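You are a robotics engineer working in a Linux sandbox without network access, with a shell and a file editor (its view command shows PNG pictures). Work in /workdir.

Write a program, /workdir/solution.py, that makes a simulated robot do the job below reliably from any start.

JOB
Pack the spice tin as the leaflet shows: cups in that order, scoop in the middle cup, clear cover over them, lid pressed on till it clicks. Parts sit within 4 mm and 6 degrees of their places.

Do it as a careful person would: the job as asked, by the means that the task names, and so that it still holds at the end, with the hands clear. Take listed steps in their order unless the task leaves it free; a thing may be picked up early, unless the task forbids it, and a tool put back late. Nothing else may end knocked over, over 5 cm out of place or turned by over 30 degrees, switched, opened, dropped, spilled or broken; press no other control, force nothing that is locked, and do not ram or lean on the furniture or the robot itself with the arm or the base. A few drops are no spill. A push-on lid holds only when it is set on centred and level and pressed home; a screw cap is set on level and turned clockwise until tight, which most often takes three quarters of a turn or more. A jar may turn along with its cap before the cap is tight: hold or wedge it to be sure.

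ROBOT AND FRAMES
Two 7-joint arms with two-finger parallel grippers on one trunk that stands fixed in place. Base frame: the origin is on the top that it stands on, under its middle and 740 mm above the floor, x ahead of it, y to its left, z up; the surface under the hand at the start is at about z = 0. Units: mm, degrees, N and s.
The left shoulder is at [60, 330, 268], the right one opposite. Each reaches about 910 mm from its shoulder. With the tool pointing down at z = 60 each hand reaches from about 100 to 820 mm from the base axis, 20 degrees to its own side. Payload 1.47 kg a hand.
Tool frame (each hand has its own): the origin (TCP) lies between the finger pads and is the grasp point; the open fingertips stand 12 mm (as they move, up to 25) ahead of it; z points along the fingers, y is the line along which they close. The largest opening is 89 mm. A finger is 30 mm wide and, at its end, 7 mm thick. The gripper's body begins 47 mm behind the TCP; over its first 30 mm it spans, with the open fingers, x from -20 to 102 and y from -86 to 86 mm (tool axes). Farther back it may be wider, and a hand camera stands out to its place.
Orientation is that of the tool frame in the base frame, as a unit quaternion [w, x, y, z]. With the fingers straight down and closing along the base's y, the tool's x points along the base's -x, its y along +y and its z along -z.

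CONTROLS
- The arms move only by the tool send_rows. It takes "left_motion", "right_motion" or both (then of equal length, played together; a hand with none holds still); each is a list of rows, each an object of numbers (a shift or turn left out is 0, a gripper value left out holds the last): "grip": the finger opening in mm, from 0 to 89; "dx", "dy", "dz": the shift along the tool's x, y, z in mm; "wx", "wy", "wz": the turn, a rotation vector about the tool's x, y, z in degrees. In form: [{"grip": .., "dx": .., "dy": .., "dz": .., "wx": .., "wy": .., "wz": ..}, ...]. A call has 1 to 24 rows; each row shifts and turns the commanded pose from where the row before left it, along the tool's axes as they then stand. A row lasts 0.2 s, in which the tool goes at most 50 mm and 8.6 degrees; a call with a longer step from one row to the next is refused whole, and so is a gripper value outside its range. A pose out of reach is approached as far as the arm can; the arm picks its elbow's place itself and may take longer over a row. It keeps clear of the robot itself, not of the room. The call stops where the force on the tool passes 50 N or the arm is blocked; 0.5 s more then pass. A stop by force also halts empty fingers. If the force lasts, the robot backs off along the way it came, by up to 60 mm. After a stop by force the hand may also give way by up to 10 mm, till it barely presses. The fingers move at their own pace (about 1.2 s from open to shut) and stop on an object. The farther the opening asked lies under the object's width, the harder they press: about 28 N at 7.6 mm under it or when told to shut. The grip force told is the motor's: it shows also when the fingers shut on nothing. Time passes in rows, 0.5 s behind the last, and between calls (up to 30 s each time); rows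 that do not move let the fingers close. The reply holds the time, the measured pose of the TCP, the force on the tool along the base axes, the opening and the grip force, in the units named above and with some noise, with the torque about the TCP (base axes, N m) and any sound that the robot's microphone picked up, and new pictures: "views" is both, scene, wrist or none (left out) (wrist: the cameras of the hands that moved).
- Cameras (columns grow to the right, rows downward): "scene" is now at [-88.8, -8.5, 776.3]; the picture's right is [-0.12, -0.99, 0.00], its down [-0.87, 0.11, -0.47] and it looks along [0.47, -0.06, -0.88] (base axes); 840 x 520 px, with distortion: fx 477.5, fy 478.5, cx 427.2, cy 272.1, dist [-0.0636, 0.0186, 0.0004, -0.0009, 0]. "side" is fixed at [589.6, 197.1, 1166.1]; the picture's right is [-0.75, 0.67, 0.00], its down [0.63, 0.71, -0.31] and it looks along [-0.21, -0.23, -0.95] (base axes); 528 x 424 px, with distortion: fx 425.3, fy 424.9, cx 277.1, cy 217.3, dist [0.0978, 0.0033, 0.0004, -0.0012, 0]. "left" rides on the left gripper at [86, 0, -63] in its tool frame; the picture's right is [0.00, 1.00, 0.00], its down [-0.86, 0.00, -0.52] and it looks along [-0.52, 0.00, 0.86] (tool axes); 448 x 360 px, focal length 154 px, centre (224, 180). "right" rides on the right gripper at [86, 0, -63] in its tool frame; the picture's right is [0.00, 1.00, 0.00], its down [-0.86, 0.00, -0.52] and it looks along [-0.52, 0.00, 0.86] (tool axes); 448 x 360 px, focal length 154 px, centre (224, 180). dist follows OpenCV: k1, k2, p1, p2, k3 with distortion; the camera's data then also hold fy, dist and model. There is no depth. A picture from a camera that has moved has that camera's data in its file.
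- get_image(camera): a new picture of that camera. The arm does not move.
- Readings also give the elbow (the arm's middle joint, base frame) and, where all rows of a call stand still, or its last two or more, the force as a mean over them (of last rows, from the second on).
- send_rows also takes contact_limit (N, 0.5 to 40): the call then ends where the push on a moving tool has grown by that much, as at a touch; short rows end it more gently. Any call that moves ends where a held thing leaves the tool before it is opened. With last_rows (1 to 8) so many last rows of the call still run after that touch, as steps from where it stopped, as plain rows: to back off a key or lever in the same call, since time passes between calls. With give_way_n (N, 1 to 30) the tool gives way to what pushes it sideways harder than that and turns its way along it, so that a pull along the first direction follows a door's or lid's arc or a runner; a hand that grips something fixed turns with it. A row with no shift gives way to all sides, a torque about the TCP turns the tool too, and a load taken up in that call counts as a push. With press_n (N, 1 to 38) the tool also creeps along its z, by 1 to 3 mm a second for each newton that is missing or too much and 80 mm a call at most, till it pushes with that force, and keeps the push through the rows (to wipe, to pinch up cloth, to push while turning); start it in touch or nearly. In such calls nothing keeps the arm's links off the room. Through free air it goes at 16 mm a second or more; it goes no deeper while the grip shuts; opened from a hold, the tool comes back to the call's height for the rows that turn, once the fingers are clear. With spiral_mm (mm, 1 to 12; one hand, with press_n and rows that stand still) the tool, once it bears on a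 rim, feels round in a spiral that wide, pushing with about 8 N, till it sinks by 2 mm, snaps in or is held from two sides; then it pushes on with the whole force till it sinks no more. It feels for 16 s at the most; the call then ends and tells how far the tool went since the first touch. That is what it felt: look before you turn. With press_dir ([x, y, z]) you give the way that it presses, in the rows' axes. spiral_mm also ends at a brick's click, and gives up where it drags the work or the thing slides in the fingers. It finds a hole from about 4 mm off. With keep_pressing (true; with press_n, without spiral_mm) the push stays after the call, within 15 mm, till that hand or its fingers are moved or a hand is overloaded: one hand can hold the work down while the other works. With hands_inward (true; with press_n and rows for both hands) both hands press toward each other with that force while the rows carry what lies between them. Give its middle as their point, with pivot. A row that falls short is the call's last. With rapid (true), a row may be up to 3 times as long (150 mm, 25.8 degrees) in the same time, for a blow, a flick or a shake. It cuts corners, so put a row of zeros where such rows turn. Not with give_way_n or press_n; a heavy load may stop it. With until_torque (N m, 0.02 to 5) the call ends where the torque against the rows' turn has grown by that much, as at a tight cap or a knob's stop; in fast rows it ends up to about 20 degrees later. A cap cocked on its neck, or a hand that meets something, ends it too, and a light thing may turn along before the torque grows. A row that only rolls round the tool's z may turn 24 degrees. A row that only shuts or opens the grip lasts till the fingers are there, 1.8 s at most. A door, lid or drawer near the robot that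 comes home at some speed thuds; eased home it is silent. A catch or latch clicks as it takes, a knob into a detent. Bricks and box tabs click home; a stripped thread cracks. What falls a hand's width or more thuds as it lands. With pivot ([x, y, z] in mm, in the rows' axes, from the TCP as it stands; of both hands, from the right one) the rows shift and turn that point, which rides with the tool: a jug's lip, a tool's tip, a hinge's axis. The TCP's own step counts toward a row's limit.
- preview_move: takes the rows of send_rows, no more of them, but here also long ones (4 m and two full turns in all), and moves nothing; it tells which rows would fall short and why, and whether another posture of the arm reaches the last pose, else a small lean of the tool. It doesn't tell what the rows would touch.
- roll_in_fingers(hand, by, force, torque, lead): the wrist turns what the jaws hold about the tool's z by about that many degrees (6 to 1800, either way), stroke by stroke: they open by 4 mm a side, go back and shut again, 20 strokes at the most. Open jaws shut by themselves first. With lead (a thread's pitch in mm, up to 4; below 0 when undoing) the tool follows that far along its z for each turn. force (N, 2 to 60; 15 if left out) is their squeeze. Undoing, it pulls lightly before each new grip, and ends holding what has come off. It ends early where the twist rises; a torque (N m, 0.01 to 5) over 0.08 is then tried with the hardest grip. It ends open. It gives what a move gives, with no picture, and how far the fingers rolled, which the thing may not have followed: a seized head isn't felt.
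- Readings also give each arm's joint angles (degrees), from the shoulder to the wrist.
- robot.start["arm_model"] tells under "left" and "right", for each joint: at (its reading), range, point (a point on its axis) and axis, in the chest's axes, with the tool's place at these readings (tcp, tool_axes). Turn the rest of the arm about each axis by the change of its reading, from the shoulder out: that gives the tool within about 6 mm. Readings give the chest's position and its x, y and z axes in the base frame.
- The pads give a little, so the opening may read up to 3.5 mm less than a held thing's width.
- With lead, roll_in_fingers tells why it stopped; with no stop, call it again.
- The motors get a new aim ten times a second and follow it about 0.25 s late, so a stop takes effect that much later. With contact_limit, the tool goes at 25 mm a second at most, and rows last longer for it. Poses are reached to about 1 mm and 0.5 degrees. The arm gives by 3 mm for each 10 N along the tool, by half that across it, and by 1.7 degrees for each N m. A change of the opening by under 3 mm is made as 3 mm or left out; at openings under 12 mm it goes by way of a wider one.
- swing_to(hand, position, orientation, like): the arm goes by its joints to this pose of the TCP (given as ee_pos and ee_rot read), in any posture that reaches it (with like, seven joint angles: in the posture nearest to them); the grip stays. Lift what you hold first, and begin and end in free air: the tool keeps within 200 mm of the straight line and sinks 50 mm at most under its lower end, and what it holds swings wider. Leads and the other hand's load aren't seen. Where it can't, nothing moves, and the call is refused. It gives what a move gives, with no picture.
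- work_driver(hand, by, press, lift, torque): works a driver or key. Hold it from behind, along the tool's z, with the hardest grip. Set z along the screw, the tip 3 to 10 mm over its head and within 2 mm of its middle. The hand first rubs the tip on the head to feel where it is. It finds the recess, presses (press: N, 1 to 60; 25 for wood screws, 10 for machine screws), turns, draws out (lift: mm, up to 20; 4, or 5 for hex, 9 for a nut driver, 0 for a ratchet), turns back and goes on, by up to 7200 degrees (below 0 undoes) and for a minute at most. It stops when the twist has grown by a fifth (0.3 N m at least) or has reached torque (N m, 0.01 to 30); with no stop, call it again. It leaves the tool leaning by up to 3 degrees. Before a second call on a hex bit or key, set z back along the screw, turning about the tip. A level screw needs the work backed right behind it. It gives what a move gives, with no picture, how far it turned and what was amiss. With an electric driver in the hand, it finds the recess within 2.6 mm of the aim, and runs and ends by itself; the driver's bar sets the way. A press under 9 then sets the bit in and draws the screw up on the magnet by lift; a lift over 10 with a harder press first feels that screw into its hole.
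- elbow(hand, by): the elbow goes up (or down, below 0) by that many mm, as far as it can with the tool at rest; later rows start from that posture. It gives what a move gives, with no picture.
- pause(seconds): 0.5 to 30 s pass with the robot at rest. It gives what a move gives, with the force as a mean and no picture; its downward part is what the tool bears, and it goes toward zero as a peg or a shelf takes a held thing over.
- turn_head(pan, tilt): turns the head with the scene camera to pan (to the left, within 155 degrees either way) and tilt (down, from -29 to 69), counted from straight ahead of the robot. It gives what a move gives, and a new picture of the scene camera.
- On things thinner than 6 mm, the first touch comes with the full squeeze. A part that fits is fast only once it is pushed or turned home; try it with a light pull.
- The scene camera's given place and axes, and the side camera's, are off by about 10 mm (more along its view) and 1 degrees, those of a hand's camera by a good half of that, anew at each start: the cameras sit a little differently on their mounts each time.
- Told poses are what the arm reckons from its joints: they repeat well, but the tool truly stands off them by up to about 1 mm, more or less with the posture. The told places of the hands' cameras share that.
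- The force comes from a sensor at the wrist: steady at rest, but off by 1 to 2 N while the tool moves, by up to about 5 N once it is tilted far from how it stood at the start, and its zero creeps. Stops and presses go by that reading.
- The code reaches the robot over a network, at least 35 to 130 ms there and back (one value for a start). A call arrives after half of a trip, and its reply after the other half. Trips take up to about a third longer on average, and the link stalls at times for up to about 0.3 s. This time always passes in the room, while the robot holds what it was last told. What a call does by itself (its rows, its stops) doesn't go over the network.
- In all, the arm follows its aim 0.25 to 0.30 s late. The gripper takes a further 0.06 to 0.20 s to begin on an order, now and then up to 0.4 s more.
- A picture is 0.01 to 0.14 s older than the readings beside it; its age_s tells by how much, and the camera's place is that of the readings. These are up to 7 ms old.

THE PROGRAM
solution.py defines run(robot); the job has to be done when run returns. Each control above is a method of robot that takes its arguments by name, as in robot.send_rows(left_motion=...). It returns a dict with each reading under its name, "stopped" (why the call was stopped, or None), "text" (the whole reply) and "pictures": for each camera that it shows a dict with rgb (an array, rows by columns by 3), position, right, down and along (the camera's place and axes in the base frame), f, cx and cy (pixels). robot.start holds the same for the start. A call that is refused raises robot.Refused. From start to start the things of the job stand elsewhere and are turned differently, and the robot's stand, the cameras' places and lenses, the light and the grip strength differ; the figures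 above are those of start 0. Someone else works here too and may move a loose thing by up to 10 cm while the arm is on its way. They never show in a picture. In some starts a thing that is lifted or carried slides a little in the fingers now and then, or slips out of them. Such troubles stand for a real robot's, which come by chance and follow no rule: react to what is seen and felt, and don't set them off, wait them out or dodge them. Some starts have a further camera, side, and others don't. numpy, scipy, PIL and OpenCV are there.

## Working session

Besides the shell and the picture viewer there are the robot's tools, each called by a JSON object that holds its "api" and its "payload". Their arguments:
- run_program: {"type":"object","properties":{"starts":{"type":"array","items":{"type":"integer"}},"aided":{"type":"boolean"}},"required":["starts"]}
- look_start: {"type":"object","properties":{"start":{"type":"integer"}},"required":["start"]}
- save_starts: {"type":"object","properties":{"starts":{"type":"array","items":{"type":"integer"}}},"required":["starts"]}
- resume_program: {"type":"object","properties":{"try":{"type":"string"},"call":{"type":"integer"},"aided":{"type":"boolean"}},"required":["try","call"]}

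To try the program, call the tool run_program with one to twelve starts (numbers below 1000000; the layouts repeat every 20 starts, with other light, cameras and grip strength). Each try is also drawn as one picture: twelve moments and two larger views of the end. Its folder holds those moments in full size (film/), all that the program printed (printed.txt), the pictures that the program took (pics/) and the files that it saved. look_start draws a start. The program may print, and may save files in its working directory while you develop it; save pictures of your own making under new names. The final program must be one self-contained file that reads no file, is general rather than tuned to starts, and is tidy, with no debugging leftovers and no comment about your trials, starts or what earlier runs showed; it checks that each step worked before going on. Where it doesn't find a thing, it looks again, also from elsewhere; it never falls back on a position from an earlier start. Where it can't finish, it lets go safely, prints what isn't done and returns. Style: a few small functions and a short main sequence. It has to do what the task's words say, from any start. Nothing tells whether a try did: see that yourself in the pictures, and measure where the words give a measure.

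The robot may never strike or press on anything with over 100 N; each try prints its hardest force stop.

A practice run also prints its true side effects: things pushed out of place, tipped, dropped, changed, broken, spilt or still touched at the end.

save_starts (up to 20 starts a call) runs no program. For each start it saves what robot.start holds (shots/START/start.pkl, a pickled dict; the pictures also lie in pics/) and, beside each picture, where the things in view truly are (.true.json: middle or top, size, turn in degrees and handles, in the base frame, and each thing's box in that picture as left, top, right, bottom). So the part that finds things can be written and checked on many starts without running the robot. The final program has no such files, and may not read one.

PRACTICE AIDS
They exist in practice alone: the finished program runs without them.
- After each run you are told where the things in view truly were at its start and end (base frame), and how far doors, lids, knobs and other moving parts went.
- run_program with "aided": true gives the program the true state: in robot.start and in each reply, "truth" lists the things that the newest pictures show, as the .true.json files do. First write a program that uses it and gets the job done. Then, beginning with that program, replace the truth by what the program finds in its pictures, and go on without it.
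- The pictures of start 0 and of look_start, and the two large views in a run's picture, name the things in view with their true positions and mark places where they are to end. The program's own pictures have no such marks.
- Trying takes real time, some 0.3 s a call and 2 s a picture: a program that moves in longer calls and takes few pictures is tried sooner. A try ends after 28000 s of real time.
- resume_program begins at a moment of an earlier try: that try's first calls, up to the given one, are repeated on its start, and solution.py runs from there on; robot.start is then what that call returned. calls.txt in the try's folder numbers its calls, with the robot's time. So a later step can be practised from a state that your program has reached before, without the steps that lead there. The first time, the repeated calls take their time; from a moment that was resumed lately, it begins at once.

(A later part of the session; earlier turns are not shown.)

```bash
cd /workdir && cat dev/p_arm.py dev/p_plan.py
```

```text
def tool_axes(pose):
    return Rotation.from_euler("ZYX", [pose[3], pose[4], 180], degrees=True).as_matrix()


def fingertip(width):
    """How far the fingertips stand ahead of the TCP at this opening."""
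    return np.sqrt(55.0 ** 2 - (width / 2 - 8.9) ** 2) - 30.0


def between(way, step, turn):
    """Evenly spaced poses along a way, without its first."""
    poses = []
    for start, end in zip(way, way[1:]):
        count = int(max(np.linalg.norm((end - start)[:3]) / step, np.linalg.norm((end - start)[3:]) / turn)) + 1
        poses += list(np.linspace(start, end, count + 1)[1:])
    return poses


# offset and turn: the held part's spot, counted from the hand's pose; origin: the pose in which it was taken
Load = namedtuple("Load", "name grip offset turn origin")


class Arm:
    """One arm, with the pose that it was last told to take and what it holds."""

    def __init__(self, robot, side):
        self.robot, self.side, self.sign = robot, side, 1 if side == "left" else -1
        self.base = np.array(robot.start["arm_model"][side]["point"][0][:2])
        self.rest = np.array([250, self.sign * 620, 380, self.sign * 90, 0], float)
        self.mount, self.load, self.parked, self.stopped = np.zeros(6), None, False, None
        self.take(robot.start, afresh=True)

    def take(self, reply, afresh=False):
        self.reply, self.width = reply, reply[self.side + "_width"]
        self.position = np.array(reply[self.side + "_ee_pos"])
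        self.axes = Rotation.from_quat(np.roll(reply[self.side + "_ee_rot"], -1)).as_matrix()
        if afresh:
            wound = bearing(self.position[:2] - self.base) + self.sign * reply[self.side + "_joint angles"][6]
            yaw, lean, _ = Rotation.from_matrix(self.axes).as_euler("ZYX", degrees=True)
            self.pose = np.array([*self.position, wound + wrap(yaw - wound), lean])

    def send(self, rows, **options):
        self.take(self.robot.send_rows(**{self.side + "_motion": rows}, **options))
        return self.reply

    def settle(self):
        self.take(self.send([{}, {}]), afresh=True)

    def rows(self, poses):
        rows, position, axes = [], self.position, self.axes
        for pose in poses:
            turn = Rotation.from_matrix(axes.T @ tool_axes(pose)).as_rotvec(degrees=True)
            rows.append(dict(zip(("dx", "dy", "dz", "wx", "wy", "wz"), map(float, (*axes.T @ (pose[:3] - position), *turn)))))
            position, axes = pose[:3], tool_axes(pose)
        return rows

    def can_follow(self, way):
        rows = self.rows(between([self.pose, *way], 1000, 90))
        try:
            return "short" not in self.robot.preview_move(**{self.side + "_motion": rows})["text"]
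        except self.robot.Refused:
            return False

    def follow(self, *way, step=40, grip=None, **options):
        """Go through these poses; tells whether the hand got to the last one."""
        self.parked = False
        poses = between([self.pose, *way], step, 6.5)
        for first in range(0, len(poses), 23):
            batch = poses[first:first + 23]
            rows, leeway = self.rows(batch) + [{}], min(9, 3 + 0.012 * step * len(batch))
            if grip is not None:
                rows[0]["grip"] = float(grip)
            self.stopped, self.pose = self.send(rows, **options)["stopped"], batch[-1]
            twist = Rotation.from_matrix(self.axes.T @ tool_axes(self.pose)).magnitude()
            if self.stopped or np.linalg.norm(self.position - self.pose[:3]) > leeway or np.degrees(twist) > 2:
                self.settle()
                return False
        return True

    def go(self, *way, **options):
        if not self.follow(*way, **options):
            self.check_load()
            raise Trouble(f"the {self.side} hand did not get through")

    def rise(self, z, step=15):
        if self.pose[2] < z - 1:
            self.go(at_height(self.pose, z), step=step)

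    def swing_to_rest(self):
        """Go by the joints, into the plain posture with the elbow up."""
        out = float(bearing(self.rest[:2] - self.base))
        like = [-self.sign * out, 0, 0, 110, 0, 110, 90 - self.sign * out]
        orientation = np.roll(Rotation.from_matrix(tool_axes(self.rest)).as_quat(), 1)
        self.robot.swing_to(hand=self.side, position=self.rest[:3].tolist(), orientation=orientation.tolist(), like=like)
        self.settle()
        self.parked = True

    def grip(self, width):
        self.send([{"grip": float(np.clip(width, 0, 88))}])

    def look(self):
        return View(self.robot.get_image(camera=self.side)["pictures"][self.side], self.mount)

    def holds(self):
        return self.load is not None and self.width > self.load.grip.width - 4

    def check_load(self):
        if self.load and not self.holds():
            raise Trouble(f"the {self.load.name} has left the fingers")

    def load_spot(self):
        return np.array([*(self.position + self.axes @ self.load.offset), self.pose[3] + self.load.turn])

    def wrist_distance(self, pose):
        """How far the wrist is from the arm's own column."""
        return apart(pose[:3] - 269 * tool_axes(pose)[:, 2], self.base)


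class World:
    """The robot and what is known of the things on the table."""

    def __init__(self, robot):
        self.robot, self.arms = robot, [Arm(robot, "left"), Arm(robot, "right")]
        self.spots, self.leaflet, self.packed, self.bad_grasps, self.clicked = {}, None, set(), [], False

    def place(self, name):
        """The spot at which a part belongs."""
        tin = self.spots["tin"]
        if name == "scoop":
            return np.array([*(tin[:2] + GRIPS[name].along * heading(tin[3] + 90)), PARTS[name].seat, tin[3] - 90])
        offset = RING_RADIUS * heading(tin[3] + RING[name]) if name in RING else 0
        return np.array([*(tin[:2] + offset), PARTS[name].seat, 0])

    def in_place(self, name):
        error = self.spots[name] - self.place(name)
        if name == "lid":
            return self.clicked
        return np.linalg.norm(error[:3]) < 3.2 and (name != "scoop" or abs(wrap(error[3])) < 4.5)

    def in_tin(self, spot):
        return "tin" in self.spots and apart(spot, self.spots["tin"]) < PARTS["tin"].radius


def hand_balls(width, load=None):
    """Balls (x, y, z, radius in the tool's axes) that together fill the hand and the rim of its load."""
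    tip = fingertip(width)
    finger = ((3.5, tip - 4, 4), (4, tip - 14, 5), (7, tip - 28, 8), (14, tip - 48, 13), (26, -64, 17))
    balls = [(x, side * (width / 2 + out), z, r) for side in (-1, 1) for x in (-11, 0, 11) for out, z, r in finger]
    balls += [(x, y, -62, 15) for x in (30, 60, 87) for y in (-10, 10)] + [(0, 0, z, 55) for z in (-105, -150, -200, -260)]
    if load:
        balls += [(x, y, z, 4) for x, y, z in ring(PARTS[load].radius - 4, tip + GRIPS[load].up - 4, 18)[:, :3]]
    return np.array(balls, float)


def fixed_gaps(world, points):
    """How far points are from the leaflet, the wall behind it and the robot's feet."""
    behind, aside = ((points[:, :2] - world.leaflet[:2]) @ heading(world.leaflet[3] + turn) for turn in (0, 90))
    gaps = [np.maximum.reduce([np.abs(aside) - 210, 0.89 * (0.5 * points[:, 2] - behind), points[:, 2] - 265]), 205 - behind]
    gaps += [np.maximum(apart(points, arm.base) - 65, points[:, 2] - 150) for arm in world.arms]
    return np.min([*gaps, apart(points, np.zeros(2)) - 60], axis=0)


def loose_gaps(world, points, name):
    """How far points are from the loose things other than this one."""
    gaps = []
    for other, spot in world.spots.items():
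        beside = apart(points, spot) - PARTS[other].radius
        if other != name:
            gaps.append(np.maximum(np.abs(beside + 1) - 1 if other == "tin" else beside, points[:, 2] - spot[2] - PARTS[other].height))
    return np.min(gaps, axis=0)


def clearance(world, poses, balls, name=None):
    """The least gap between the hand and the fixed things; with a name, also the loose ones but that."""
    points = np.vstack([pose[:3] + balls[:, :3] @ tool_axes(pose).T for pose in poses])
    gaps = fixed_gaps(world, points)
    if name:
        gaps = np.minimum(gaps, loose_gaps(world, points, name))
    return (gaps - np.tile(balls[:, 3], len(poses))).min()


def exposure(world, name, start, ends):
    """The lengths of straight legs, where a stretch with the load over other things counts fivefold."""
    points = np.linspace(start[:2], ends, 30)
    over = [apart(points, spot) < PARTS[other].radius + PARTS[name].radius for other, spot in world.spots.items() if other != name]
    return apart(start, ends) * (1 + 4 * np.any(over, axis=0).mean(axis=0))


def routes(world, arm, start, end, width, load=None):
    """Ways from start to end, by one corner at most, that keep off the fixed things; the best first."""
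    corners = np.vstack([(start + end)[:2] / 2, table_around(np.array([310, 0, 0, 0]), (180, 690), 30)[:, :2]])
    costs = sum(exposure(world, load, pose, corners) if load else apart(pose, corners) for pose in (start, end))
    costs[0] -= 20
    balls = hand_balls(width, load)
    least_gap = min(20, *(clearance(world, [pose], balls) - 2 for pose in (start, end)))
    least_distance = min(200, *(arm.wrist_distance(pose) - 3 for pose in (start, end)))
    for corner in corners[np.argsort(costs)[:300]]:
        via = start + (end - start) * apart(start, corner) / (apart(start, corner) + apart(end, corner) + 1e-6)
        via[:2] = corner
        poses = between([start, via, end], 25, 15)
        if min(map(arm.wrist_distance, poses)) >= least_distance and clearance(world, poses, balls) >= least_gap:
            yield [via, end]


def travel(world, arm, end, grip=None):
    """Bring the hand to a pose above the things on the table."""
    load = arm.load and arm.load.name
    for way in islice(routes(world, arm, arm.pose, end, max(arm.width, grip or 0), load), 0, 40, 8):
        if arm.can_follow(way):
            return arm.go(*way, step=30 if load else 40, grip=grip)
    raise Trouble(f"the {arm.side} hand finds no way")


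def park(world, arm):
    """Take an empty hand up and aside, where it hides nothing."""
    if not arm.parked:
        try:
            arm.rise(150, step=30)
            travel(world, arm, arm.rest)
        except Trouble:
            arm.follow(at_height(arm.pose, arm.rest[2]))
            arm.swing_to_rest()
        arm.parked = True


def make_room(world, arm):
    for other in world.arms:
        if other is not arm:
            park(world, other)


def arms_for(world, spot):
    """The arms that can work at a spot: the nearer one first, but at the tin the one that is there."""
    arms = [arm for arm, other in (world.arms, world.arms[::-1]) if apart(spot, other.base) > 200]
    return sorted(arms, key=lambda arm: apart(spot, arm.base) + 1000 * (arm.parked and world.in_tin(spot)))


def grasp_pose(spot, grip, yaw, lean):
    axes = tool_axes([0, 0, 0, yaw, lean])
    tips = spot[:3] + [*(grip.along * heading(spot[3])), grip.up] + grip.aside * axes[:, 1]
    return np.array([*(tips - fingertip(grip.width) * axes[:, 2]), yaw, lean])


def stances(world, arm, name, spot, grip, lean=0, yaws=None):
    """Poses in which the hand has room for this grip at a spot, each with its cost."""
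    if yaws is None:
        yaws = spot[3] + np.arange(0, 360, 180 if grip.along else 15)
    out, options = bearing(spot[:2] - arm.base), []
    for winding in wrap(np.asarray(yaws) - out):
        pose = grasp_pose(spot, grip, out + winding, lean)
        gap = clearance(world, [pose], hand_balls(grip.opening), name)
        failures = sum(apart(pose, bad) < 10 and abs(wrap(2 * (pose[3] - bad[3]))) < 50 for bad in world.bad_grasps)
        if gap > 2 and abs(winding) < 170 and 165 < arm.wrist_distance(pose) < 700:
            options.append((2 * max(0, abs(winding) - 120) + 10 * max(0, 20 - gap) + 100 * failures, pose))
    return options


def free_spot(world, arm, name):
    """A bare patch of table near the tin that both arms can work at."""
    spots = table_around(np.array([310, 0, 0, 0]), (170, 700), 10)
    gaps = np.minimum(fixed_gaps(world, spots) - 20, loose_gaps(world, spots, name)) - PARTS[name].radius
    from_tin = apart(spots, world.spots["tin"])
    usable = (gaps > 12) & (from_tin > 110) & (from_tin < 340) & (apart(spots, arm.base) < 560)
    usable &= np.all([apart(spots, one.base) > 205 for one in world.arms], axis=0)
    if not usable.any():
        raise Trouble(f"there is no room to set the {name} down")
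    costs = apart(spots, world.spots[name]) + 6 * np.maximum(0, 45 - gaps)
    return np.array([*spots[usable][costs[usable].argmin(), :3], world.place(name)[3]])


# over: the pose that the part is carried to; packs: whether that is over the tin or over a free spot
Move = namedtuple("Move", "name arm grip grasp over packs")


def moves(world, arm, name, grip, lean, packs):
    """Ways to take a part with this grip and carry it on, the best first."""
    spot, carry = world.spots[name], PARTS[name].carry
    goal = at_height(world.place(name), carry) if packs else free_spot(world, arm, name)
    if packs and name in RING:
        inward = bearing((world.spots["tin"] - goal)[:2])
        ends = [(cost + extra, pose) for yaw, extra in ((inward, 0), (inward + 180, 100))
                for cost, pose in stances(world, arm, name, goal, grip, lean, [yaw])]
    else:
        ends = stances(world, arm, name, goal, grip, lean)
    options = []
    for (cost, grasp), (more, end) in product(stances(world, arm, name, spot, grip, lean), ends):
        if not grip.along or abs(wrap(end[3] - grasp[3] - goal[3] + spot[3])) < 1:
            cost += more + 0.3 * abs(end[3] - grasp[3]) + 0.1 * abs(grasp[3] - arm.pose[3])
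            options.append((cost, Move(name, arm, grip, grasp, at_height(end, end[2] - goal[2] + carry), packs)))
    return [move for _, move in sorted(options, key=lambda option: option[0])]


def hover(grasp, extra=0):
    return at_height(grasp, max(grasp[2] + 25, 75) + extra)


def in_reach(world, move):
    name, arm, grip, grasp, over, packs = move
    down = at_height(over, over[2] - PARTS[name].carry + PARTS[name].seat * packs - 5)
    lifted = at_height(grasp, max(over[2], grasp[2] + 15))
    there = next(routes(world, arm, arm.pose, hover(grasp, 35), grip.opening), None)
    onward = next(routes(world, arm, lifted, over, grip.width, name), None)
    return there and onward and arm.can_follow([*there, grasp, lifted, *onward, down])


def plan(world, name):
    """Choose how to pack a part; failing that, how to fetch it to where it can be taken better."""
    usual, spare = GRIPS[name], SPARE_GRIPS.get(name, GRIPS[name])
    for grip, lean, packs in ((usual, 0, True), (usual, 0, False), (usual, 18, False), (usual, 24, False),
                              (spare, 0, False), (spare, 18, False), (spare, 24, False)):
        for arm in arms_for(world, world.spots[name]):
            for move in moves(world, arm, name, grip, lean, packs)[:18:3]:
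                make_room(world, arm)
                if in_reach(world, move):
                    return move
    raise Trouble(f"no hand reaches the {name}")
```

```bash
cd /workdir && cat dev/p_find.py dev/p_task.py dev/p_debug.py
```

```text
def visit(world, spot, height=125):
    """Bring a hand over a spot, as near as it can go."""
    lookout = Grip(88, 88, 0, 0, 0, height)
    for arm in arms_for(world, spot):
        outward = spot[:2] - arm.base
        above = np.array([*(arm.base + outward * max(1, 205 / np.linalg.norm(outward))), 0, arm.pose[3]])
        options = stances(world, arm, None, above, lookout)
        for _, pose in sorted(options, key=lambda option: option[0] + 0.3 * abs(option[1][3] - arm.pose[3]))[:12:3]:
            make_room(world, arm)
            with suppress(Trouble):
                arm.rise(110)
                travel(world, arm, pose, grip=88)
                return arm
    raise Trouble("no hand gets there to look")


def vantage_views(world):
    """Pictures of the table from one place after another."""
    for arm in world.arms:
        park(world, arm)
    yield View(world.robot.get_image(camera="scene")["pictures"]["scene"])
    for arm in world.arms:
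        yield arm.look()
    for x, y in ((300, 560), (330, 300), (280, 60), (280, -60), (330, -300), (300, -560)):
        with suppress(Trouble):
            yield visit(world, np.array([x, y, 0, 0]), 280).look()


def search(world, names, missed=()):
    """Look for things all over the table, though not where they were missed or where others stand."""
    spots = table_around(np.array([350, 0, 0, 0]), (320, 850), 4)
    taken = [(spot, PARTS[other].radius) for other, spot in world.spots.items() if other not in names]
    for spot, radius in taken + [(spot, 40) for spot in missed]:
        spots = spots[apart(spots, spot) > radius]
    best = dict.fromkeys(names, -1)
    for view in vantage_views(world):
        for name in names:
            spot, score = glimpse(view, name, spots)
            if score > best[name]:
                best[name], world.spots[name] = score, spot
        if min(best.values()) > 0.5:
            break


def fit_mount(views, tin):
    """The camera's mount and the tin's spot that agree with all these views, and the worst misfit."""
    rim, look = np.array([0, 0, PARTS["tin"].height]), LOOKS["tin"]
    seen = [locate(view, "tin", glimpse(view, "tin", table_around(tin, 100))[0], 15, 32) for view in views]
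    views, seen = [view for view, spot in zip(views, seen) if spot is not None], [spot for spot in seen if spot is not None]
    if len(views) < 3:
        return np.zeros(6), tin, np.inf
    guess = np.array([0, 0, 0, 0, 0, 0, *tin[:2]])
    for _ in range(3):
        local = [(spot[:3] + rim - view.position) @ view.axes for view, spot in zip(views, seen)]

        def misfit(x):
            offsets = [view.set_mount(x[:6]).position + view.axes @ one - rim - [*x[6:], 0] for view, one in zip(views, local)]
            return np.concatenate([*offsets, x[:6] / [16, 16, 24, 1.2, 1.2, 1.2]])

        guess = least_squares(misfit, guess).x
        worst, tin = np.abs(misfit(guess)[:-6]).max(), np.array([*guess[6:], 0, tin[3]])
        seen = [refine(view, look, tin, rise=True)[0] for view in views]
    return guess[:6], tin, worst


def calibrate(world, arm):
    """Look at the tin from several sides to learn how this hand's camera really sits."""
    make_room(world, arm)
    for _ in range(3):
        views = []
        for ahead, aside, z, winding in ((30, 0, 250, -60), (25, 45, 140, -75), (0, -10, 175, -20), (25, -45, 140, 30), (45, 0, 115, 75)):
            tin = world.spots["tin"]
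            yaw = bearing(tin[:2] - arm.base) + arm.sign * winding
            pose = np.array([*(tin[:2] - ahead * heading(yaw) - aside * heading(yaw + 90)), z, yaw, 0])
            if clearance(world, [pose], hand_balls(88)) > 25:
                with suppress(Trouble):
                    travel(world, arm, pose, grip=88)
                    views.append(arm.look())
                    if len(views) == 1:
                        world.spots["tin"] = glimpse(views[0], "tin", table_around(tin, 120))[0]
        mount, world.spots["tin"], worst = fit_mount(views, world.spots["tin"])
        if worst < 2.5:
            arm.mount = mount
            return views
        search(world, ["tin"])
    raise Trouble(f"the {arm.side} camera does not find the tin")


def survey(world):
    """Find the leaflet, the tin and the parts, and calibrate the hands' cameras."""
    for arm in world.arms:
        arm.follow(at_height(arm.pose, arm.rest[2]), grip=88)
    for arm in world.arms:
        arm.swing_to_rest()
    world.leaflet = find_leaflet([next(vantage_views(world))], np.array([520, 0, 0, 0]), (120, 400, 0, 15), (6, 8, 1, 3))
    search(world, ["tin"])
    views = [view for arm in world.arms for view in calibrate(world, arm)]
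    world.leaflet = find_leaflet(views, world.leaflet, (30, 40, 0, 4), (2, 3, 1, 0.8))
    search(world, ORDER)


def see_tin(world, view):
    """Bring the tin's spot up to date; if it has been moved, the cups in it tell how it has turned."""
    old = world.spots["tin"]
    for reach in (6, 110):
        new = locate(view, "tin", old, reach)
        if new is not None:
            break
    else:
        raise Trouble("the tin does not show")
    world.spots["tin"], cups = new, world.packed & set(RING)
    if apart(new, old) > 8 and cups:
        turned = new + grid((0, 0, 0, 28), (1, 1, 1, 0.5))
        places = {name: placed(np.array([[*(RING_RADIUS * heading(RING[name])), CUP.seat]]), turned)[:, 0] for name in cups}
        scores = sum(edge_score(view, LOOKS[name], np.c_[places[name], turned[:, 3]]) for name in cups)
        world.spots["tin"] = turned[scores.argmax()]
        world.spots.update({name: world.place(name) for name in world.packed})


def see(world, view, name, reach):
    """Bring a part's spot up to date; tells whether it shows in the view."""
    spot = world.spots[name]
    if spot[2]:
        spot = locate(view, name, spot, 10)
    else:
        spot = locate(view, name, glimpse(view, name, table_around(spot, reach))[0], 10, turn=180)
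    if spot is not None and not spot[2] and world.in_tin(spot):
        spot = locate(view, name, at_height(spot, CUP.seat), 10)
    if spot is not None:
        world.spots[name] = spot
    return spot is not None


def see_fallen(world, view, name):
    """Look for a part that may lie in the tin or on top of other things."""
    spot = locate(view, name, at_height(world.spots[name], 22), 110, 24, turn=180)
    if spot is not None and spot[2] < 15:
        spot = locate(view, name, at_height(spot, CUP.seat if world.in_tin(spot) else 0), 15)
    if spot is not None:
        world.spots[name] = spot
    return spot is not None


def sight(world, arm, name):
    """Take a new picture and bring a part and its neighbours up to date; tells whether it shows."""
    view = arm.look()
    near_tin = apart(world.spots[name], world.spots["tin"]) < 190
    if world.in_tin(world.spots[name]) and name != "lid":
        see_tin(world, view)
    for other in ORDER:
        if other != name and other not in world.packed and apart(world.spots[other], arm.position) < 200:
            see(world, view, other, 45)
    if world.in_tin(world.spots[name]) and name in CUPS:
        for other in world.packed - {name}:
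            if see(world, view, other, 0) and not world.in_place(other):
                world.packed.remove(other)
    return see(world, view, name, 110) or (near_tin and see_fallen(world, view, name))


def find(world, name):
    """Look at a part from close by; where it is not there, search the table for it."""
    missed = []
    for _ in range(3):
        with suppress(Trouble):
            if sight(world, visit(world, world.spots[name]), name):
                return
        missed.append(world.spots[name])
        search(world, [name], missed)
    world.spots[name] = missed[0]
    raise Trouble(f"the {name} is nowhere to be seen")


def aim(world, move):
    """Bring the open fingers right over the part; gives the pose in which to grip it."""
    name, arm, grip, grasp = move[:4]
    travel(world, arm, hover(grasp, 35), grip=grip.opening)
    for _ in range(4):
        if not sight(world, arm, name):
            raise Trouble(f"the {name} is no longer there")
        spot = world.spots[name]
        turn = wrap(2 * (spot[3] - grasp[3])) / 2 if grip.along else 0
        grasp = grasp_pose(spot, grip, grasp[3] + turn, grasp[4])
        if apart(grasp, move.grasp) > 25 or abs(turn) > 20 or clearance(world, [grasp], hand_balls(grip.opening), name) < 0:
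            raise Trouble(f"the {name} has been moved")
        if np.linalg.norm(hover(grasp)[:3] - arm.position) < 2.5 and abs(turn) < 5:
            return grasp
        arm.go(hover(grasp), step=20)
    raise Trouble(f"the {name} does not keep still")


def pick(world, move):
    name, arm, grip = move[:3]
    grasp, spot = aim(world, move), world.spots[name]
    world.bad_grasps.append(grasp)
    if not arm.follow(grasp, step=5, contact_limit=5):
        if arm.position[2] > grasp[2] + 4 or not arm.stopped:
            raise Trouble(f"the fingers meet something beside the {name}")
        arm.go(at_height(arm.pose, arm.position[2] + 2))
    arm.grip(grip.width - 12)
    if arm.width < grip.width - 4 or (grip is GRIPS[name] and arm.width > grip.width + 4):
        raise Trouble(f"the fingers have missed the {name}")
    world.bad_grasps.pop()
    offset = arm.axes.T @ (spot[:3] - arm.position)
    arm.load = Load(name, grip, np.array([offset[0], -grip.aside, offset[2]]), spot[3] - grasp[3], grasp)
    arm.rise(max(move.over[2], grasp[2] + 15))


def align(world, arm):
    """Bring the held part over its place; gives the pose that would be exactly right."""
    name = arm.load.name
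    for _ in range(4):
        view = arm.look()
        if name == "lid":
            if not see(world, view, "cover", 0):
                raise Trouble("the cover does not show through the lid")
            world.spots["tin"][:2] = world.spots["cover"][:2]
        else:
            see_tin(world, view)
        held = arm.load_spot() if name == "cover" else locate(view, name, arm.load_spot(), 8)
        if held is None:
            raise Trouble(f"the {name} does not sit right in the fingers")
        error = world.place(name) - held
        turn = wrap(error[3]) if name == "scoop" else 0
        pose = np.array([*(arm.position[:2] + error[:2]), arm.pose[2], arm.pose[3] + turn, 0])
        if np.linalg.norm(error[:2]) < 1.5 and abs(turn) < 3:
            return pose
        arm.go(pose, step=20)
    raise Trouble(f"the {name} does not come over its place")


def lower(arm, pose, z):
    """Go down gently from this pose till the load touches or its foot is at z; gives the height of the foot."""
    arrived = arm.follow(pose, at_height(pose, arm.position[2] + z - arm.load_spot()[2]), step=2.5, contact_limit=3)
    arm.check_load()
    if not (arrived or arm.stopped):
        raise Trouble(f"the {arm.side} hand cannot go down there")
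    return arm.load_spot()[2]


def let_go(world, arm, spot):
    world.spots[arm.load.name], wider, arm.load = spot, arm.load.grip.release, None
    arm.grip(arm.width + wider)
    arm.settle()
    arm.rise(max(arm.pose[2] + 25, 110), step=10)


def press_lid(world, arm):
    """Push the lid home, and ease the push off before the fingers open."""
    for force in (24, 34):
        world.clicked = world.clicked or bool(arm.send([{}] * 12, press_n=force, give_way_n=2).get("heard"))
        if world.clicked:
            break
    arm.send([{}] * 8, press_n=1, give_way_n=1)


def put_in(world, arm):
    """Set the held part down at its place. The fingers do not fit between the cups, so they stop over the rims."""
    name = arm.load.name
    seat = PARTS[name].seat
    if name in CUPS and world.packed:
        seat += CUP.height + 2 - GRIPS[name].up
        foot = lower(arm, align(world, arm), seat)
    else:
        foot = lower(arm, align(world, arm), seat - 5)
    if foot > seat + (2.7 if name == "cover" else 4.5):
        raise Trouble(f"the {name} does not go in")
    if name == "lid":
        press_lid(world, arm)
    let_go(world, arm, world.place(name))


def set_down(world, arm, pose):
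    """Carry the held part over this pose and set it down there."""
    arm.rise(arm.pose[2] + PARTS[arm.load.name].carry - arm.load_spot()[2])
    travel(world, arm, at_height(pose, arm.pose[2]))
    lower(arm, arm.pose, -5)
    let_go(world, arm, at_height(arm.load_spot(), 0))


def recover(world, arm):
    """After trouble: put back what the hand still holds, and get the fingers clear."""
    arm.settle()
    if arm.holds():
        with suppress(Trouble, world.robot.Refused):
            set_down(world, arm, arm.load.origin)
            see_tin(world, visit(world, world.spots["tin"]).look())
    if arm.holds():
        with suppress(Trouble):
            lower(arm, arm.pose, -5)
    if arm.load:
        world.spots[arm.load.name], arm.load = at_height(arm.load_spot(), 0), None
    arm.grip(arm.width + 10)
    arm.follow(at_height(arm.pose, max(arm.pose[2], 120)), step=10)


def handle(world, name):
    """Take one step toward getting a part packed, and look at the outcome."""
    find(world, name)
    if not world.in_place(name):
        move = plan(world, name)
        pick(world, move)
        if not move.packs:
            return set_down(world, move.arm, move.over)
        travel(world, move.arm, move.over)
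        put_in(world, move.arm)
        find(world, name)
    if world.in_place(name):
        world.packed.add(name)


def pack(world, names):
    """Pack these parts in their order, taking one up again if it is seen out of place."""
    for _ in range(3 * len(names) + 6):
        left = [name for name in names if name not in world.packed]
        if not left:
            return
        try:
            handle(world, left[0])
        except (Trouble, world.robot.Refused) as trouble:
            print(f"Trying again, as {trouble}.")
            for arm in world.arms:
                if not arm.parked:
                    recover(world, arm)
    raise Trouble("too many tries have failed")


def run(robot):
    world = World(robot)
    try:
        survey(world)
        for names in (CUPS, ["scoop"], ["cover"], ["lid"]):
            pack(world, names)
    except (Trouble, robot.Refused) as trouble:
        print(f"Giving up, as {trouble}. Not packed: {', '.join(name for name in ORDER if name not in world.packed)}.")
    for arm in world.arms:
        with suppress(Trouble, robot.Refused):
            park(world, arm)


import pickle as _pickle, time as _time, traceback as _tb, sys as _sys, builtins as _b
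_NAMES = {"lentil": "red lentil cup", "fennel": "fennel seed cup", "cumin": "cumin seed cup", "urad": "urad dal cup", "mustard": "mustard seed cup",
          "chilli": "chilli powder cup", "turmeric": "turmeric cup", "scoop": "brass spice scoop", "cover": "clear inner cover", "lid": "spice tin lid", "tin": "round spice tin"}
_run = run
np.set_printoptions(suppress=True, precision=1, linewidth=200)
_clock, _lines, _G = [0.0, 0], [], {}


def note(*a):
    _lines.append(" ".join(map(str, ("%6.1f #%d" % tuple(_clock), *(round(float(x), 2) if isinstance(x, (float, np.floating)) else x for x in a)))))


def print(*a):
    note("PRINT", *a)
    _b.print("#%d" % _clock[1], *a)


def _true(name):
    t = _G["spy"].T.get(_NAMES[name])
    if t is None:
        return np.full(4, np.nan)
    return np.array([*(t["centre"][:2] - (9 * heading(t["yaw"]) if name == "scoop" else 0 * heading(0))), t["foot_top_z"][0], t["yaw"] if name == "scoop" else 0.])


def _err(name, spot):
    e = spot - _true(name)
    e[3] = wrap(e[3]) if name == "scoop" else 0
    return e


def _tilt(name):
    return (_G["spy"].T.get(_NAMES[name]) or {}).get("tilt")


class _Spy:
    def __init__(self, robot):
        self._r, self.start, self.Refused, self.T, self.log, self.last = robot, robot.start, robot.Refused, {}, [], robot.start
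        self._see(robot.start, "start")

    def _see(self, rep, what):
        if "t" in rep:
            _clock[0] = rep["t"]; self.last = rep
        truth = rep.get("truth") or []
        for t in truth:
            old = self.T.get(t["name"])
            if old and old["foot_top_z"][0] < 3 and t["foot_top_z"][0] < 3 and np.hypot(*(np.subtract(old["centre"], t["centre"])[:2])) > 3:
                note("TRUTH moved", t["name"], old["centre"], t["centre"], old["yaw"], t["yaw"])
            self.T[t["name"]] = t
        if rep.get("heard"):
            note("HEARD", rep["heard"])
        if rep.get("stopped") and "as much as was asked" not in rep["stopped"]:
            note("STOPPED", rep["stopped"][:150], rep.get("left_ee_pos"), rep.get("right_ee_pos"))
        f, tag, name = _sys._getframe(), [], ""
        while f:
            if f.f_code.co_name in ("align", "aim", "find", "search", "calibrate", "survey") or f.f_code.co_name.startswith("look_"):
                tag.append(f.f_code.co_name); name = name or f.f_locals.get("name", "")
            f = f.f_back
        for cam, pic in (rep.get("pictures") or {}).items():
            w = _G.get("world")
            mount = next((a.mount for a in w.arms if a.side == cam), np.zeros(6)) if w else np.zeros(6)
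            self.log.append(dict(tag=((tag or ["start"])[0] + " " + name).strip(), cam=cam, pic=pic, call=_clock[1], truth={t["name"]: t for t in truth}, used=mount.copy(),
                                 spots={k: v.copy() for k, v in w.spots.items()} if w else {},
                                 state={k: v for k, v in self.last.items() if k not in ("pictures", "truth", "text", "arm_model")}))

    def __getattr__(self, name):
        def call(**k):
            _clock[1] += 1
            rep = getattr(self._r, name)(**k)
            if name == "preview_move" and "short" in rep["text"]:
                note("preview:", rep["text"][:150])
            self._see(rep, name)
            if name == "send_rows" and "press_n" in k:
                side = "left" if "left_motion" in k else "right"
                note("press", {a: b for a, b in k.items() if "motion" not in a}, rep[side + "_ee_pos"], rep[side + "_ft_force"], rep[side + "_width"], rep["stopped"])
            return rep
        return call


def _wrap(holder, fn, report):
    old = holder[fn] if isinstance(holder, dict) else getattr(holder, fn)

    def new(*a, **k):
        r = old(*a, **k)
        try:
            report(r, *a, **k)
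        except Exception:
            note("DEBUG FAILED", fn, _tb.format_exc()[-300:])
        return r
    holder.__setitem__(fn, new) if isinstance(holder, dict) else setattr(holder, fn, new)


_g = globals()
_wrap(World, "__init__", lambda r, w, robot: _G.update(world=w))
_wrap(Arm, "follow", lambda r, arm, *way, **k: note("  follow", arm.side, way[-1], "" if r else "FAILED", "miss", arm.position - way[-1][:3], arm.width))
_wrap(Arm, "grip", lambda r, arm, w: note("  grip", w, arm.width))
_wrap(_g, "fit_mount", lambda r, views, tin: note("MOUNT", len(views), r[0], "tin err", _err("tin", r[1]), "worst", r[2]))
_wrap(_g, "search", lambda r, w, names, missed=(): note("SEARCH", {n: round(float(np.linalg.norm(_err(n, w.spots[n])[:2]))) if _NAMES[n] in _G["spy"].T else None for n in names}))
_wrap(_g, "sight", lambda r, w, arm, name: note("sight", name, r, w.spots[name], "err", _err(name, w.spots[name]), "tilt", _tilt(name),
                                                *(("off place", w.spots[name] - w.place(name)) if w.in_tin(w.spots[name]) else ())))
_wrap(_g, "plan", lambda m, w, name: note("PLAN", name, m.arm.side, m.grip.width, m.grasp, m.over, "packs" if m.packs else "ASIDE"))
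_wrap(_g, "lower", lambda r, arm, pose, z: note("lower", arm.load.name, z, r, arm.reply[arm.side + "_ft_force"], arm.reply[arm.side + "_torque"]))
_wrap(_g, "locate", lambda r, view, name, spot, reach, rise=0, turn=0: _sys._getframe(2).f_code.co_name in ("align", "see_tin") and note("  held" if name != "tin" else "  tin", name, None if r is None else (_err(name, r), r - spot), _tilt(name)))
_wrap(_g, "see_fallen", lambda r, w, view, name: note("FALLEN", name, r, w.spots[name], _true(name), _tilt(name)))


def _report():
    tin, out, bad = _true("tin"), [], False
    w = _G["world"]
    w.spots["tin"] = np.array([*tin[:3], w.spots["tin"][3]])
    for name in ORDER:
        e = _true(name) - w.place(name)
        out.append("%s %.1f" % (name[:3], np.linalg.norm(e[:2])) + (" z%+.0f" % e[2] if abs(e[2]) > 1.5 else "") + (" %+.0fdeg" % wrap(e[3]) if name == "scoop" else ""))
        bad |= not (np.linalg.norm(e[:2]) < 4 and abs(e[2]) < 2 and (name != "scoop" or abs(wrap(e[3])) < 6))
    print("BAD" if bad else "GOOD", ", ".join(out), "turn %.0f" % w.spots["tin"][3])


def run(robot):
    spy = _G["spy"] = _Spy(robot)
    try:
        _run(spy)
        spy.get_image(camera="scene")
        _report()
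    except Exception:
        print(_tb.format_exc())
    for e in spy.log:
        e["pic"] = {k: v for k, v in e["pic"].items() if k != "rgb"} | {"png": cv2.imencode(".png", e["pic"]["rgb"])[1].tobytes()}
    _pickle.dump(spy.log, open("log.pkl", "wb"))
    open("notes.txt", "w").write("\n".join(_lines) + "\n")
    _b.print("END t %.0f cpu %.1f" % (_clock[0], _time.process_time()))
```

```bash
cd /workdir && ls runs | tail -30; for s in 34; do grep -v "  follow" runs/015_start$s/notes.txt | cut -c1-210 | tail -70; done
```

```text
008_start9
009_start1
010_start1
011_start1
012_start20
012_start21
012_start22
012_start23
012_start24
012_start25
012_start26
012_start27
012_start28
012_start29
013_start20
013_start23
013_start26
014_start26
015_start20
015_start26
015_start30
015_start31
015_start32
015_start33
015_start34
015_start35
015_start36
015_start37
015_start38
015_start39
 245.5 #193   grip 43.5 55.5
 250.1 #197   tin tin (array([0.2, 1.7, 0. , 0. ]), array([0.7, 0.9, 0. , 0. ])) 0
 250.1 #197   held chilli (array([-0.5,  0.8,  0.7,  0. ]), array([0.1, 0.3, 0. , 0. ])) 0
 254.9 #198 lower chilli 14.0 14.3 [0.1, 0.7, -0.3] [-0.11, 0.02, 0.0]
 256.2 #199   grip 62.5 62.3
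 260.6 #204   tin tin (array([0.4, 1.6, 0. , 0. ]), array([ 0.2, -0.1,  0. ,  0. ])) 0
 260.6 #204 sight chilli True [ 410.8 -218.2    4.     0. ] err [-0.2  1.8  0.   0. ] tilt 0 off place [-0.1  0.2  0.   0. ]
 263.1 #207 sight turmeric True [ 410.5 -381.4    0.     0. ] err [-0.5  1.6  0.   0. ] tilt 0
 263.1 #208 PLAN turmeric right 55.5 [ 410.5 -381.4   53.7   -0.     0. ] [ 353.4 -218.4  111.7    0.     0. ] packs
 264.9 #211 sight turmeric True [ 410.4 -381.6    0.     0. ] err [-0.6  1.4  0.   0. ] tilt 0
 266.3 #213 sight turmeric True [ 410.1 -381.8    0.     0. ] err [-0.9  1.2  0.   0. ] tilt 0
 270.1 #215   grip 43.5 54.2
 274.2 #219   tin tin (array([-0.5,  1.1,  0. ,  0. ]), array([-0.9, -0.5,  0. ,  0. ])) 0
 274.2 #219   held turmeric (array([-1.7,  0.6,  0.7,  0. ]), array([-0.7,  0.6,  0. ,  0. ])) 1
 275.5 #221   tin tin (array([-0.9,  0.7,  0. ,  0. ]), array([-0.3, -0.4,  0. ,  0. ])) 0
 275.5 #221   held turmeric (array([-1.1,  0.7,  0.6,  0. ]), array([-0.8,  0.8,  0. ,  0. ])) 1
 280.3 #222 lower turmeric 14.0 13.61 [0.3, 0.8, -0.4] [-0.13, 0.05, 0.01]
 281.4 #223   grip 61.2 61.1
 285.9 #228   tin tin (array([-0.2,  1. ,  0. ,  0. ]), array([0.7, 0.3, 0. , 0. ])) 0
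 285.9 #228 sight turmeric True [ 353.2 -218.6    4.     0. ] err [0.2 1.4 0.  0. ] tilt 0 off place [0.4 0.4 0.  0. ]
 289.1 #231 sight scoop True [ 277.8 -563.2    0.  -180.9] err [ 1.8  1.8  0.  -0.9] tilt 0
 289.1 #232 PLAN scoop right 19.6 [ 268.8 -563.1   31.    -0.9    0. ] [ 352.8 -219.    89.    90.     0. ] packs
 290.9 #235 sight scoop True [ 277.1 -563.     0.  -179.2] err [1.1 2.  0.  0.8] tilt 0
 292.4 #237 sight scoop True [ 276.8 -564.     0.  -182.2] err [ 0.8  1.   0.  -2.2] tilt 0
 296.8 #239   grip 7.6 19.5
 302.8 #243   tin tin (array([-1. ,  0.1,  0. ,  0. ]), array([-0.8, -0.9,  0. ,  0. ])) 0
 302.8 #243   held scoop (array([-0.8, -0. , -0.3,  1.7]), array([-0.3, -0.8,  0. ,  3.7])) 0
 304.0 #245   tin tin (array([-1.1,  0.1,  0. ,  0. ]), array([-0.1, -0.1,  0. ,  0. ])) 0
 304.0 #245   held scoop (array([-0.5,  0.1, -0.3,  2. ]), array([-0.6, -0.3,  0. ,  3.7])) 0
 309.0 #247 lower scoop 25.0 30.0 [0.0, 0.4, 0.5] [-0.08, 0.01, 0.0]
 310.1 #248   grip 22.7 22.3
 315.1 #253   tin tin (array([-1.1,  0.7,  0. ,  0. ]), array([0. , 0.6, 0. , 0. ])) 0
 315.1 #253 FALLEN scoop False [ 351.9 -210.9   30.   -90. ] [ 361.5 -238.2   19.  -120. ] 51
 315.1 #253 sight scoop False [ 351.9 -210.9   30.   -90. ] err [-9.6 27.3 11.  30. ] tilt 51 off place [ 0.  -0.6  0.   0. ]
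 346.6 #280 SEARCH {'scoop': 106}
 350.3 #283 sight scoop True [ 357.7 -221.4    4.  -129.7] err [ -3.8  16.9 -15.   -9.7] tilt 51 off place [  5.7 -11.  -26.  -39.7]
 352.3 #286   tin tin (array([0.2, 0.5, 0. , 0. ]), array([ 1.2, -0.2,  0. ,  0. ])) 0
 352.3 #286 sight scoop True [ 358.1 -230.8    4.  -115.5] err [ -3.4   7.4 -15.    4.5] tilt 51 off place [  5.  -20.3 -26.  -25.5]
 352.3 #286 PRINT Trying again, as no hand reaches the scoop.
 354.6 #288   grip 98.0 88.0
 357.1 #292   tin tin (array([-0. ,  0.3,  0. ,  0. ]), array([-0.2, -0.2,  0. ,  0. ])) 0
 357.1 #292 sight scoop True [ 358.2 -229.3    4.  -115.8] err [ -3.3   9.  -15.    4.2] tilt 51 off place [  5.3 -18.6 -26.  -25.8]
 357.1 #292 PRINT Trying again, as no hand reaches the scoop.
 359.4 #294   grip 98.0 88.0
 361.9 #298   tin tin (array([0.3, 0.6, 0. , 0. ]), array([0.3, 0.3, 0. , 0. ])) 0
 361.9 #298 sight scoop True [ 358.9 -226.3    4.  -114.1] err [ -2.6  11.9 -15.    5.9] tilt 51 off place [  5.6 -15.9 -26.  -24.1]
 361.9 #298 PRINT Trying again, as no hand reaches the scoop.
 364.1 #300   grip 98.0 88.0
 366.7 #304   tin tin (array([0.1, 0.8, 0. , 0. ]), array([-0.2,  0.2,  0. ,  0. ])) 0
 366.7 #304 sight scoop True [ 358.  -229.4    4.  -112. ] err [ -3.5   8.8 -15.    8. ] tilt 51 off place [  4.9 -19.2 -26.  -22. ]
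 366.7 #304 PRINT Trying again, as no hand reaches the scoop.
 368.9 #306   grip 98.0 88.0
 371.5 #310   tin tin (array([0.1, 0.5, 0. , 0. ]), array([ 0.1, -0.3,  0. ,  0. ])) 0
 371.5 #310 sight scoop True [ 358.6 -229.     4.  -116.3] err [ -2.9   9.2 -15.    3.7] tilt 51 off place [  5.4 -18.5 -26.  -26.3]
 371.5 #310 PRINT Trying again, as no hand reaches the scoop.
 373.8 #312   grip 98.0 88.0
 376.3 #316   tin tin (array([0.2, 0.6, 0. , 0. ]), array([0.1, 0.2, 0. , 0. ])) 0
 376.3 #316 sight scoop True [ 358.2 -229.3    4.  -115.3] err [ -3.3   8.9 -15.    4.7] tilt 51 off place [  5.  -18.9 -26.  -25.3]
 376.3 #316 PRINT Trying again, as no hand reaches the scoop.
 378.6 #318   grip 98.0 88.0
 381.1 #322   tin tin (array([0. , 0.3, 0. , 0. ]), array([-0.2, -0.3,  0. ,  0. ])) 0
 381.1 #322 sight scoop True [ 357.8 -229.8    4.  -115.3] err [ -3.7   8.4 -15.    4.7] tilt 51 off place [  4.8 -19.1 -26.  -25.3]
 381.1 #322 PRINT Trying again, as no hand reaches the scoop.
 383.4 #324   grip 98.0 88.0
 385.9 #328   tin tin (array([0.1, 0.5, 0. , 0. ]), array([0.1, 0.1, 0. , 0. ])) 0
 385.9 #328 sight scoop True [ 358.4 -229.1    4.  -112.8] err [ -3.1   9.1 -15.    7.2] tilt 51 off place [  5.3 -18.5 -26.  -22.8]
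 385.9 #328 PRINT Trying again, as no hand reaches the scoop.
 388.2 #330   grip 98.0 88.0
 389.3 #331 PRINT Giving up, as too many tries have failed. Not packed: scoop, cover, lid.
 393.8 #335 PRINT BAD len 2.6, fen 1.7, cum 0.5, ura 1.9, mus 1.5, chi 1.8, tur 1.0 z-2, sco 28.5 z-11 -30deg, cov 400.6 z-44, lid 440.6 z-40 turn 0
```

```bash
cd /workdir && for s in 30 33; do echo == $s; grep -n "FAILED\|PLAN\|PRINT\|STOPPED\|preview" runs/015_start$s/notes.txt | cut -c1-230 | head -40; done
```

```text
== 30
30:  89.8 #72 PLAN lentil left 55.5 [ 25.3 206.4  52.6 -60.   18. ] [193.3  84.2 110.6 -60.   18. ] ASIDE
39: 111.9 #85   follow left [193.3  84.2  48.  -60.   18. ] FAILED miss [0.3 0.2 5. ] 55.2
45: 117.6 #92 PLAN lentil left 55.5 [189.   89.7  53.7 -60.1   0. ] [ 351.  -108.7  111.7  -60.     0. ] packs
59: 138.3 #107   follow left [ 353.6 -110.6   52.4  -60.     0. ] FAILED miss [-0.2  0.1  5.3] 55.2
68: 146.0 #117 PLAN fennel left 55.5 [236.1 179.3  53.7  60.    0. ] [ 293.9 -110.   111.7   60.     0. ] packs
93: 181.8 #144 PLAN cumin right 55.5 [ 406.8 -260.9   53.7  -45.     0. ] [265.3 -59.  111.7  -0.    0. ] packs
115: 213.4 #169 PLAN urad left 55.5 [85.  81.7 53.7 15.   0. ] [293.4  -9.5 111.7 -60.    0. ] packs
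137: 245.1 #195 PLAN mustard right 55.5 [ 272.6 -307.7   53.7 -105.     0. ] [ 350.7   -9.1  111.7 -120.     0. ] packs
143: 248.3 #200 PRINT Trying again, as the mustard has been moved.
148: 253.4 #207 PLAN mustard right 55.5 [ 249.4 -358.2   53.7 -120.     0. ] [ 350.7   -9.1  111.7 -120.     0. ] packs
168: 279.6 #229 PLAN chilli right 55.5 [147.1 -34.9  53.7 120.    0. ] [380.2 -58.9 111.7 180.    0. ] packs
191: 311.5 #254 PLAN turmeric right 55.5 [ 131.6 -132.1   53.7  150.     0. ] [323.7 -59.8 111.7 150.    0. ] packs
214: 334.8 #278 PLAN scoop right 19.6 [ 170.9 -319.6   29.8  -16.9   18. ] [ 260.  -281.3   87.8   90.    18. ] ASIDE
217: 342.2 #283   follow right [ 171.5 -319.5   75.   -20.9   18. ] FAILED miss [ 0.5  0.2 33.1] 36.4
218: 342.2 #283 PRINT Trying again, as the right hand did not get through.
223: 347.0 #290 PLAN scoop right 19.6 [ 172.6 -319.    29.8  -17.2   18. ] [ 260.  -281.3   87.8   90.    18. ] ASIDE
226: 350.6 #295   follow right [ 171.6 -319.8   75.   -20.2   18. ] FAILED miss [ 0.9  0.6 31.2] 36.4
227: 350.6 #295 PRINT Trying again, as the right hand did not get through.
232: 355.6 #302 PLAN scoop right 19.6 [ 173.2 -318.1   29.8  -14.5   18. ] [ 260.  -281.3   87.8   90.    18. ] ASIDE
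235: 359.5 #307   follow right [ 171.5 -319.    75.   -17.5   18. ] FAILED miss [ 0.3  0.1 18.5] 36.0
236: 359.5 #307 PRINT Trying again, as the right hand did not get through.
241: 364.6 #314 preview: right hand would fall short: row 3, 4 (row 3: the arm would meet the robot's body; short by 69.0 mm and 0.0 degrees; another posture of the arm reache
242: 364.6 #315 PLAN scoop right 19.6 [ 174.2 -320.4   28.8  -21.2   24. ] [ 260.  -278.8   86.8   90.    24. ] ASIDE
245: 368.4 #320   follow right [ 173.7 -320.5   75.   -20.5   24. ] FAILED miss [ 0.2 -0.  32.5] 36.0
246: 368.4 #320 PRINT Trying again, as the right hand did not get through.
251: 373.2 #327 PLAN scoop right 19.6 [ 175.7 -319.9   29.8  -16.8   18. ] [ 260.  -281.3   87.8   90.    18. ] ASIDE
254: 377.1 #332   follow right [ 171.5 -319.5   75.   -20.8   18. ] FAILED miss [ 1.7 -0.  10.1] 36.4
255: 377.1 #332 PRINT Trying again, as the right hand did not get through.
260: 382.3 #339 preview: right hand would fall short: row 3, 4 (row 3: the arm would meet the robot's body; short by 69.0 mm and 0.0 degrees; another posture of the arm reache
261: 382.3 #340 PLAN scoop right 19.6 [ 175.  -321.4   28.8  -22.9   24. ] [ 260.  -278.8   86.8   90.    24. ] ASIDE
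264: 386.0 #345   follow right [ 174.  -320.5   75.   -19.9   24. ] FAILED miss [ 0.7 -1.2 31. ] 36.0
265: 386.0 #345 PRINT Trying again, as the right hand did not get through.
270: 391.0 #352 PLAN scoop right 19.6 [ 172.6 -319.2   29.8  -18.8   18. ] [ 260.  -281.3   87.8   90.    18. ] ASIDE
273: 394.7 #357   follow right [ 171.6 -320.    75.   -20.9   18. ] FAILED miss [ 0.7  0.4 33.6] 35.6
274: 394.7 #357 PRINT Trying again, as the right hand did not get through.
279: 399.5 #364 PLAN scoop right 19.6 [ 172.  -318.6   29.8  -18.3   18. ] [ 260.  -281.3   87.8   90.    18. ] ASIDE
282: 403.1 #369   follow right [ 171.4 -319.2   75.   -19.3   18. ] FAILED miss [ 0.2  0.5 34.6] 36.0
283: 403.1 #369 PRINT Trying again, as the right hand did not get through.
288: 407.9 #376 PLAN scoop right 19.6 [ 172.7 -318.3   29.8  -17.6   18. ] [ 260.  -281.3   87.8   90.    18. ] ASIDE
291: 413.1 #381   follow right [ 171.7 -320.1   75.   -20.9   18. ] FAILED miss [ 1.1  1.1 18.1] 36.0
== 33
23:  70.0 #51 PLAN lentil left 55.5 [210.6 137.3  53.7  60.    0. ] [417.2   9.9 111.7 120.    0. ] packs
34:  89.7 #65   follow left [416.6   9.9  53.1 120.    0. ] FAILED miss [0.  0.1 4.9] 55.6
43:  99.1 #75 PLAN fennel left 55.5 [491.4 274.2  53.7  60.    0. ] [359.9   9.6 111.7  60.    0. ] packs
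68: 133.7 #102 PLAN cumin right 55.5 [ 116.3 -173.3   53.7    0.     0. ] [330.8  59.2 111.7  -0.    0. ] packs
71: 138.6 #107   follow right [ 116.5 -172.7   78.7    0.     0. ] FAILED miss [-0.1 -0.3 34.8] 70.8
72: 138.6 #107 PRINT Trying again, as the right hand did not get through.
77: 143.1 #114 PLAN cumin right 55.5 [ 116.8 -172.    53.7    0.     0. ] [330.8  59.2 111.7  -0.    0. ] packs
80: 146.9 #119   follow right [ 117.  -172.4   78.7    0.     0. ] FAILED miss [-0.4  0.  34.9] 70.8
81: 146.9 #119 PRINT Trying again, as the right hand did not get through.
86: 151.4 #126 PLAN cumin right 55.5 [ 116.5 -172.3   53.7    0.     0. ] [330.8  59.2 111.7  -0.    0. ] packs
89: 155.2 #131   follow right [ 116.8 -172.5   78.7    0.     0. ] FAILED miss [-0.6  0.1 35.3] 70.8
90: 155.2 #131 PRINT Trying again, as the right hand did not get through.
95: 159.9 #138 PLAN cumin right 55.5 [ 116.8 -172.2   53.7    0.     0. ] [330.8  59.2 111.7  -0.    0. ] packs
98: 163.7 #143   follow right [ 117.  -172.7   78.7    0.     0. ] FAILED miss [-0.7 -0.  33.6] 70.8
99: 163.7 #143 PRINT Trying again, as the right hand did not get through.
104: 168.4 #150 PLAN cumin right 55.5 [ 116.8 -172.1   53.7    0.     0. ] [330.8  59.2 111.7  -0.    0. ] packs
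107: 172.1 #155   follow right [ 116.7 -172.7   78.7    0.     0. ] FAILED miss [ 0.5  0.7 33.7] 70.8
108: 172.1 #155 PRINT Trying again, as the right hand did not get through.
113: 176.6 #162 PLAN cumin right 55.5 [ 117.  -172.1   53.7    0.     0. ] [330.8  59.2 111.7  -0.    0. ] packs
116: 180.4 #167   follow right [ 116.6 -172.7   78.7    0.     0. ] FAILED miss [-0.   0.3 33.9] 70.8
117: 180.4 #167 PRINT Trying again, as the right hand did not get through.
122: 184.9 #174 PLAN cumin right 55.5 [ 116.8 -172.2   53.7    0.     0. ] [330.8  59.2 111.7  -0.    0. ] packs
125: 188.7 #179   follow right [ 116.9 -172.8   78.7    0.     0. ] FAILED miss [ 0.1  0.5 34.7] 70.8
126: 188.7 #179 PRINT Trying again, as the right hand did not get through.
131: 193.4 #186 PLAN cumin right 55.5 [ 116.6 -172.2   53.7    0.     0. ] [330.8  59.2 111.7  -0.    0. ] packs
134: 197.2 #191   follow right [ 116.8 -172.7   78.7    0.     0. ] FAILED miss [-0.4  0.  34.7] 70.8
135: 197.2 #191 PRINT Trying again, as the right hand did not get through.
140: 201.9 #198 PLAN cumin right 55.5 [ 117.1 -172.2   53.7    0.     0. ] [330.8  59.2 111.7  -0.    0. ] packs
143: 205.7 #203   follow right [ 116.9 -172.9   78.7    0.     0. ] FAILED miss [ 0.1  0.6 35.2] 70.8
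144: 205.7 #203 PRINT Trying again, as the right hand did not get through.
149: 210.2 #210 PLAN cumin right 55.5 [ 116.9 -172.3   53.7    0.     0. ] [330.8  59.2 111.7  -0.    0. ] packs
152: 214.0 #215   follow right [ 116.7 -172.7   78.7    0.     0. ] FAILED miss [ 0.1  0.6 34.9] 70.8
153: 214.0 #215 PRINT Trying again, as the right hand did not get through.
158: 219.2 #222 PLAN cumin right 55.5 [ 116.9 -172.2   53.7    0.     0. ] [330.8  59.2 111.7  -0.    0. ] packs
161: 223.0 #227   follow right [ 117.  -172.6   78.7    0.     0. ] FAILED miss [-0.6  0.5 34.2] 70.8
162: 223.0 #227 PRINT Trying again, as the right hand did not get through.
167: 227.5 #234 PLAN cumin right 55.5 [ 116.8 -172.4   53.7    0.     0. ] [330.8  59.2 111.7  -0.    0. ] packs
170: 231.3 #239   follow right [ 116.8 -172.5   78.7    0.     0. ] FAILED miss [ 0.3  0.1 34.8] 70.8
171: 231.3 #239 PRINT Trying again, as the right hand did not get through.
176: 236.0 #246 PLAN cumin right 55.5 [ 116.8 -172.5   53.7    0.     0. ] [330.8  59.2 111.7  -0.    0. ] packs
```

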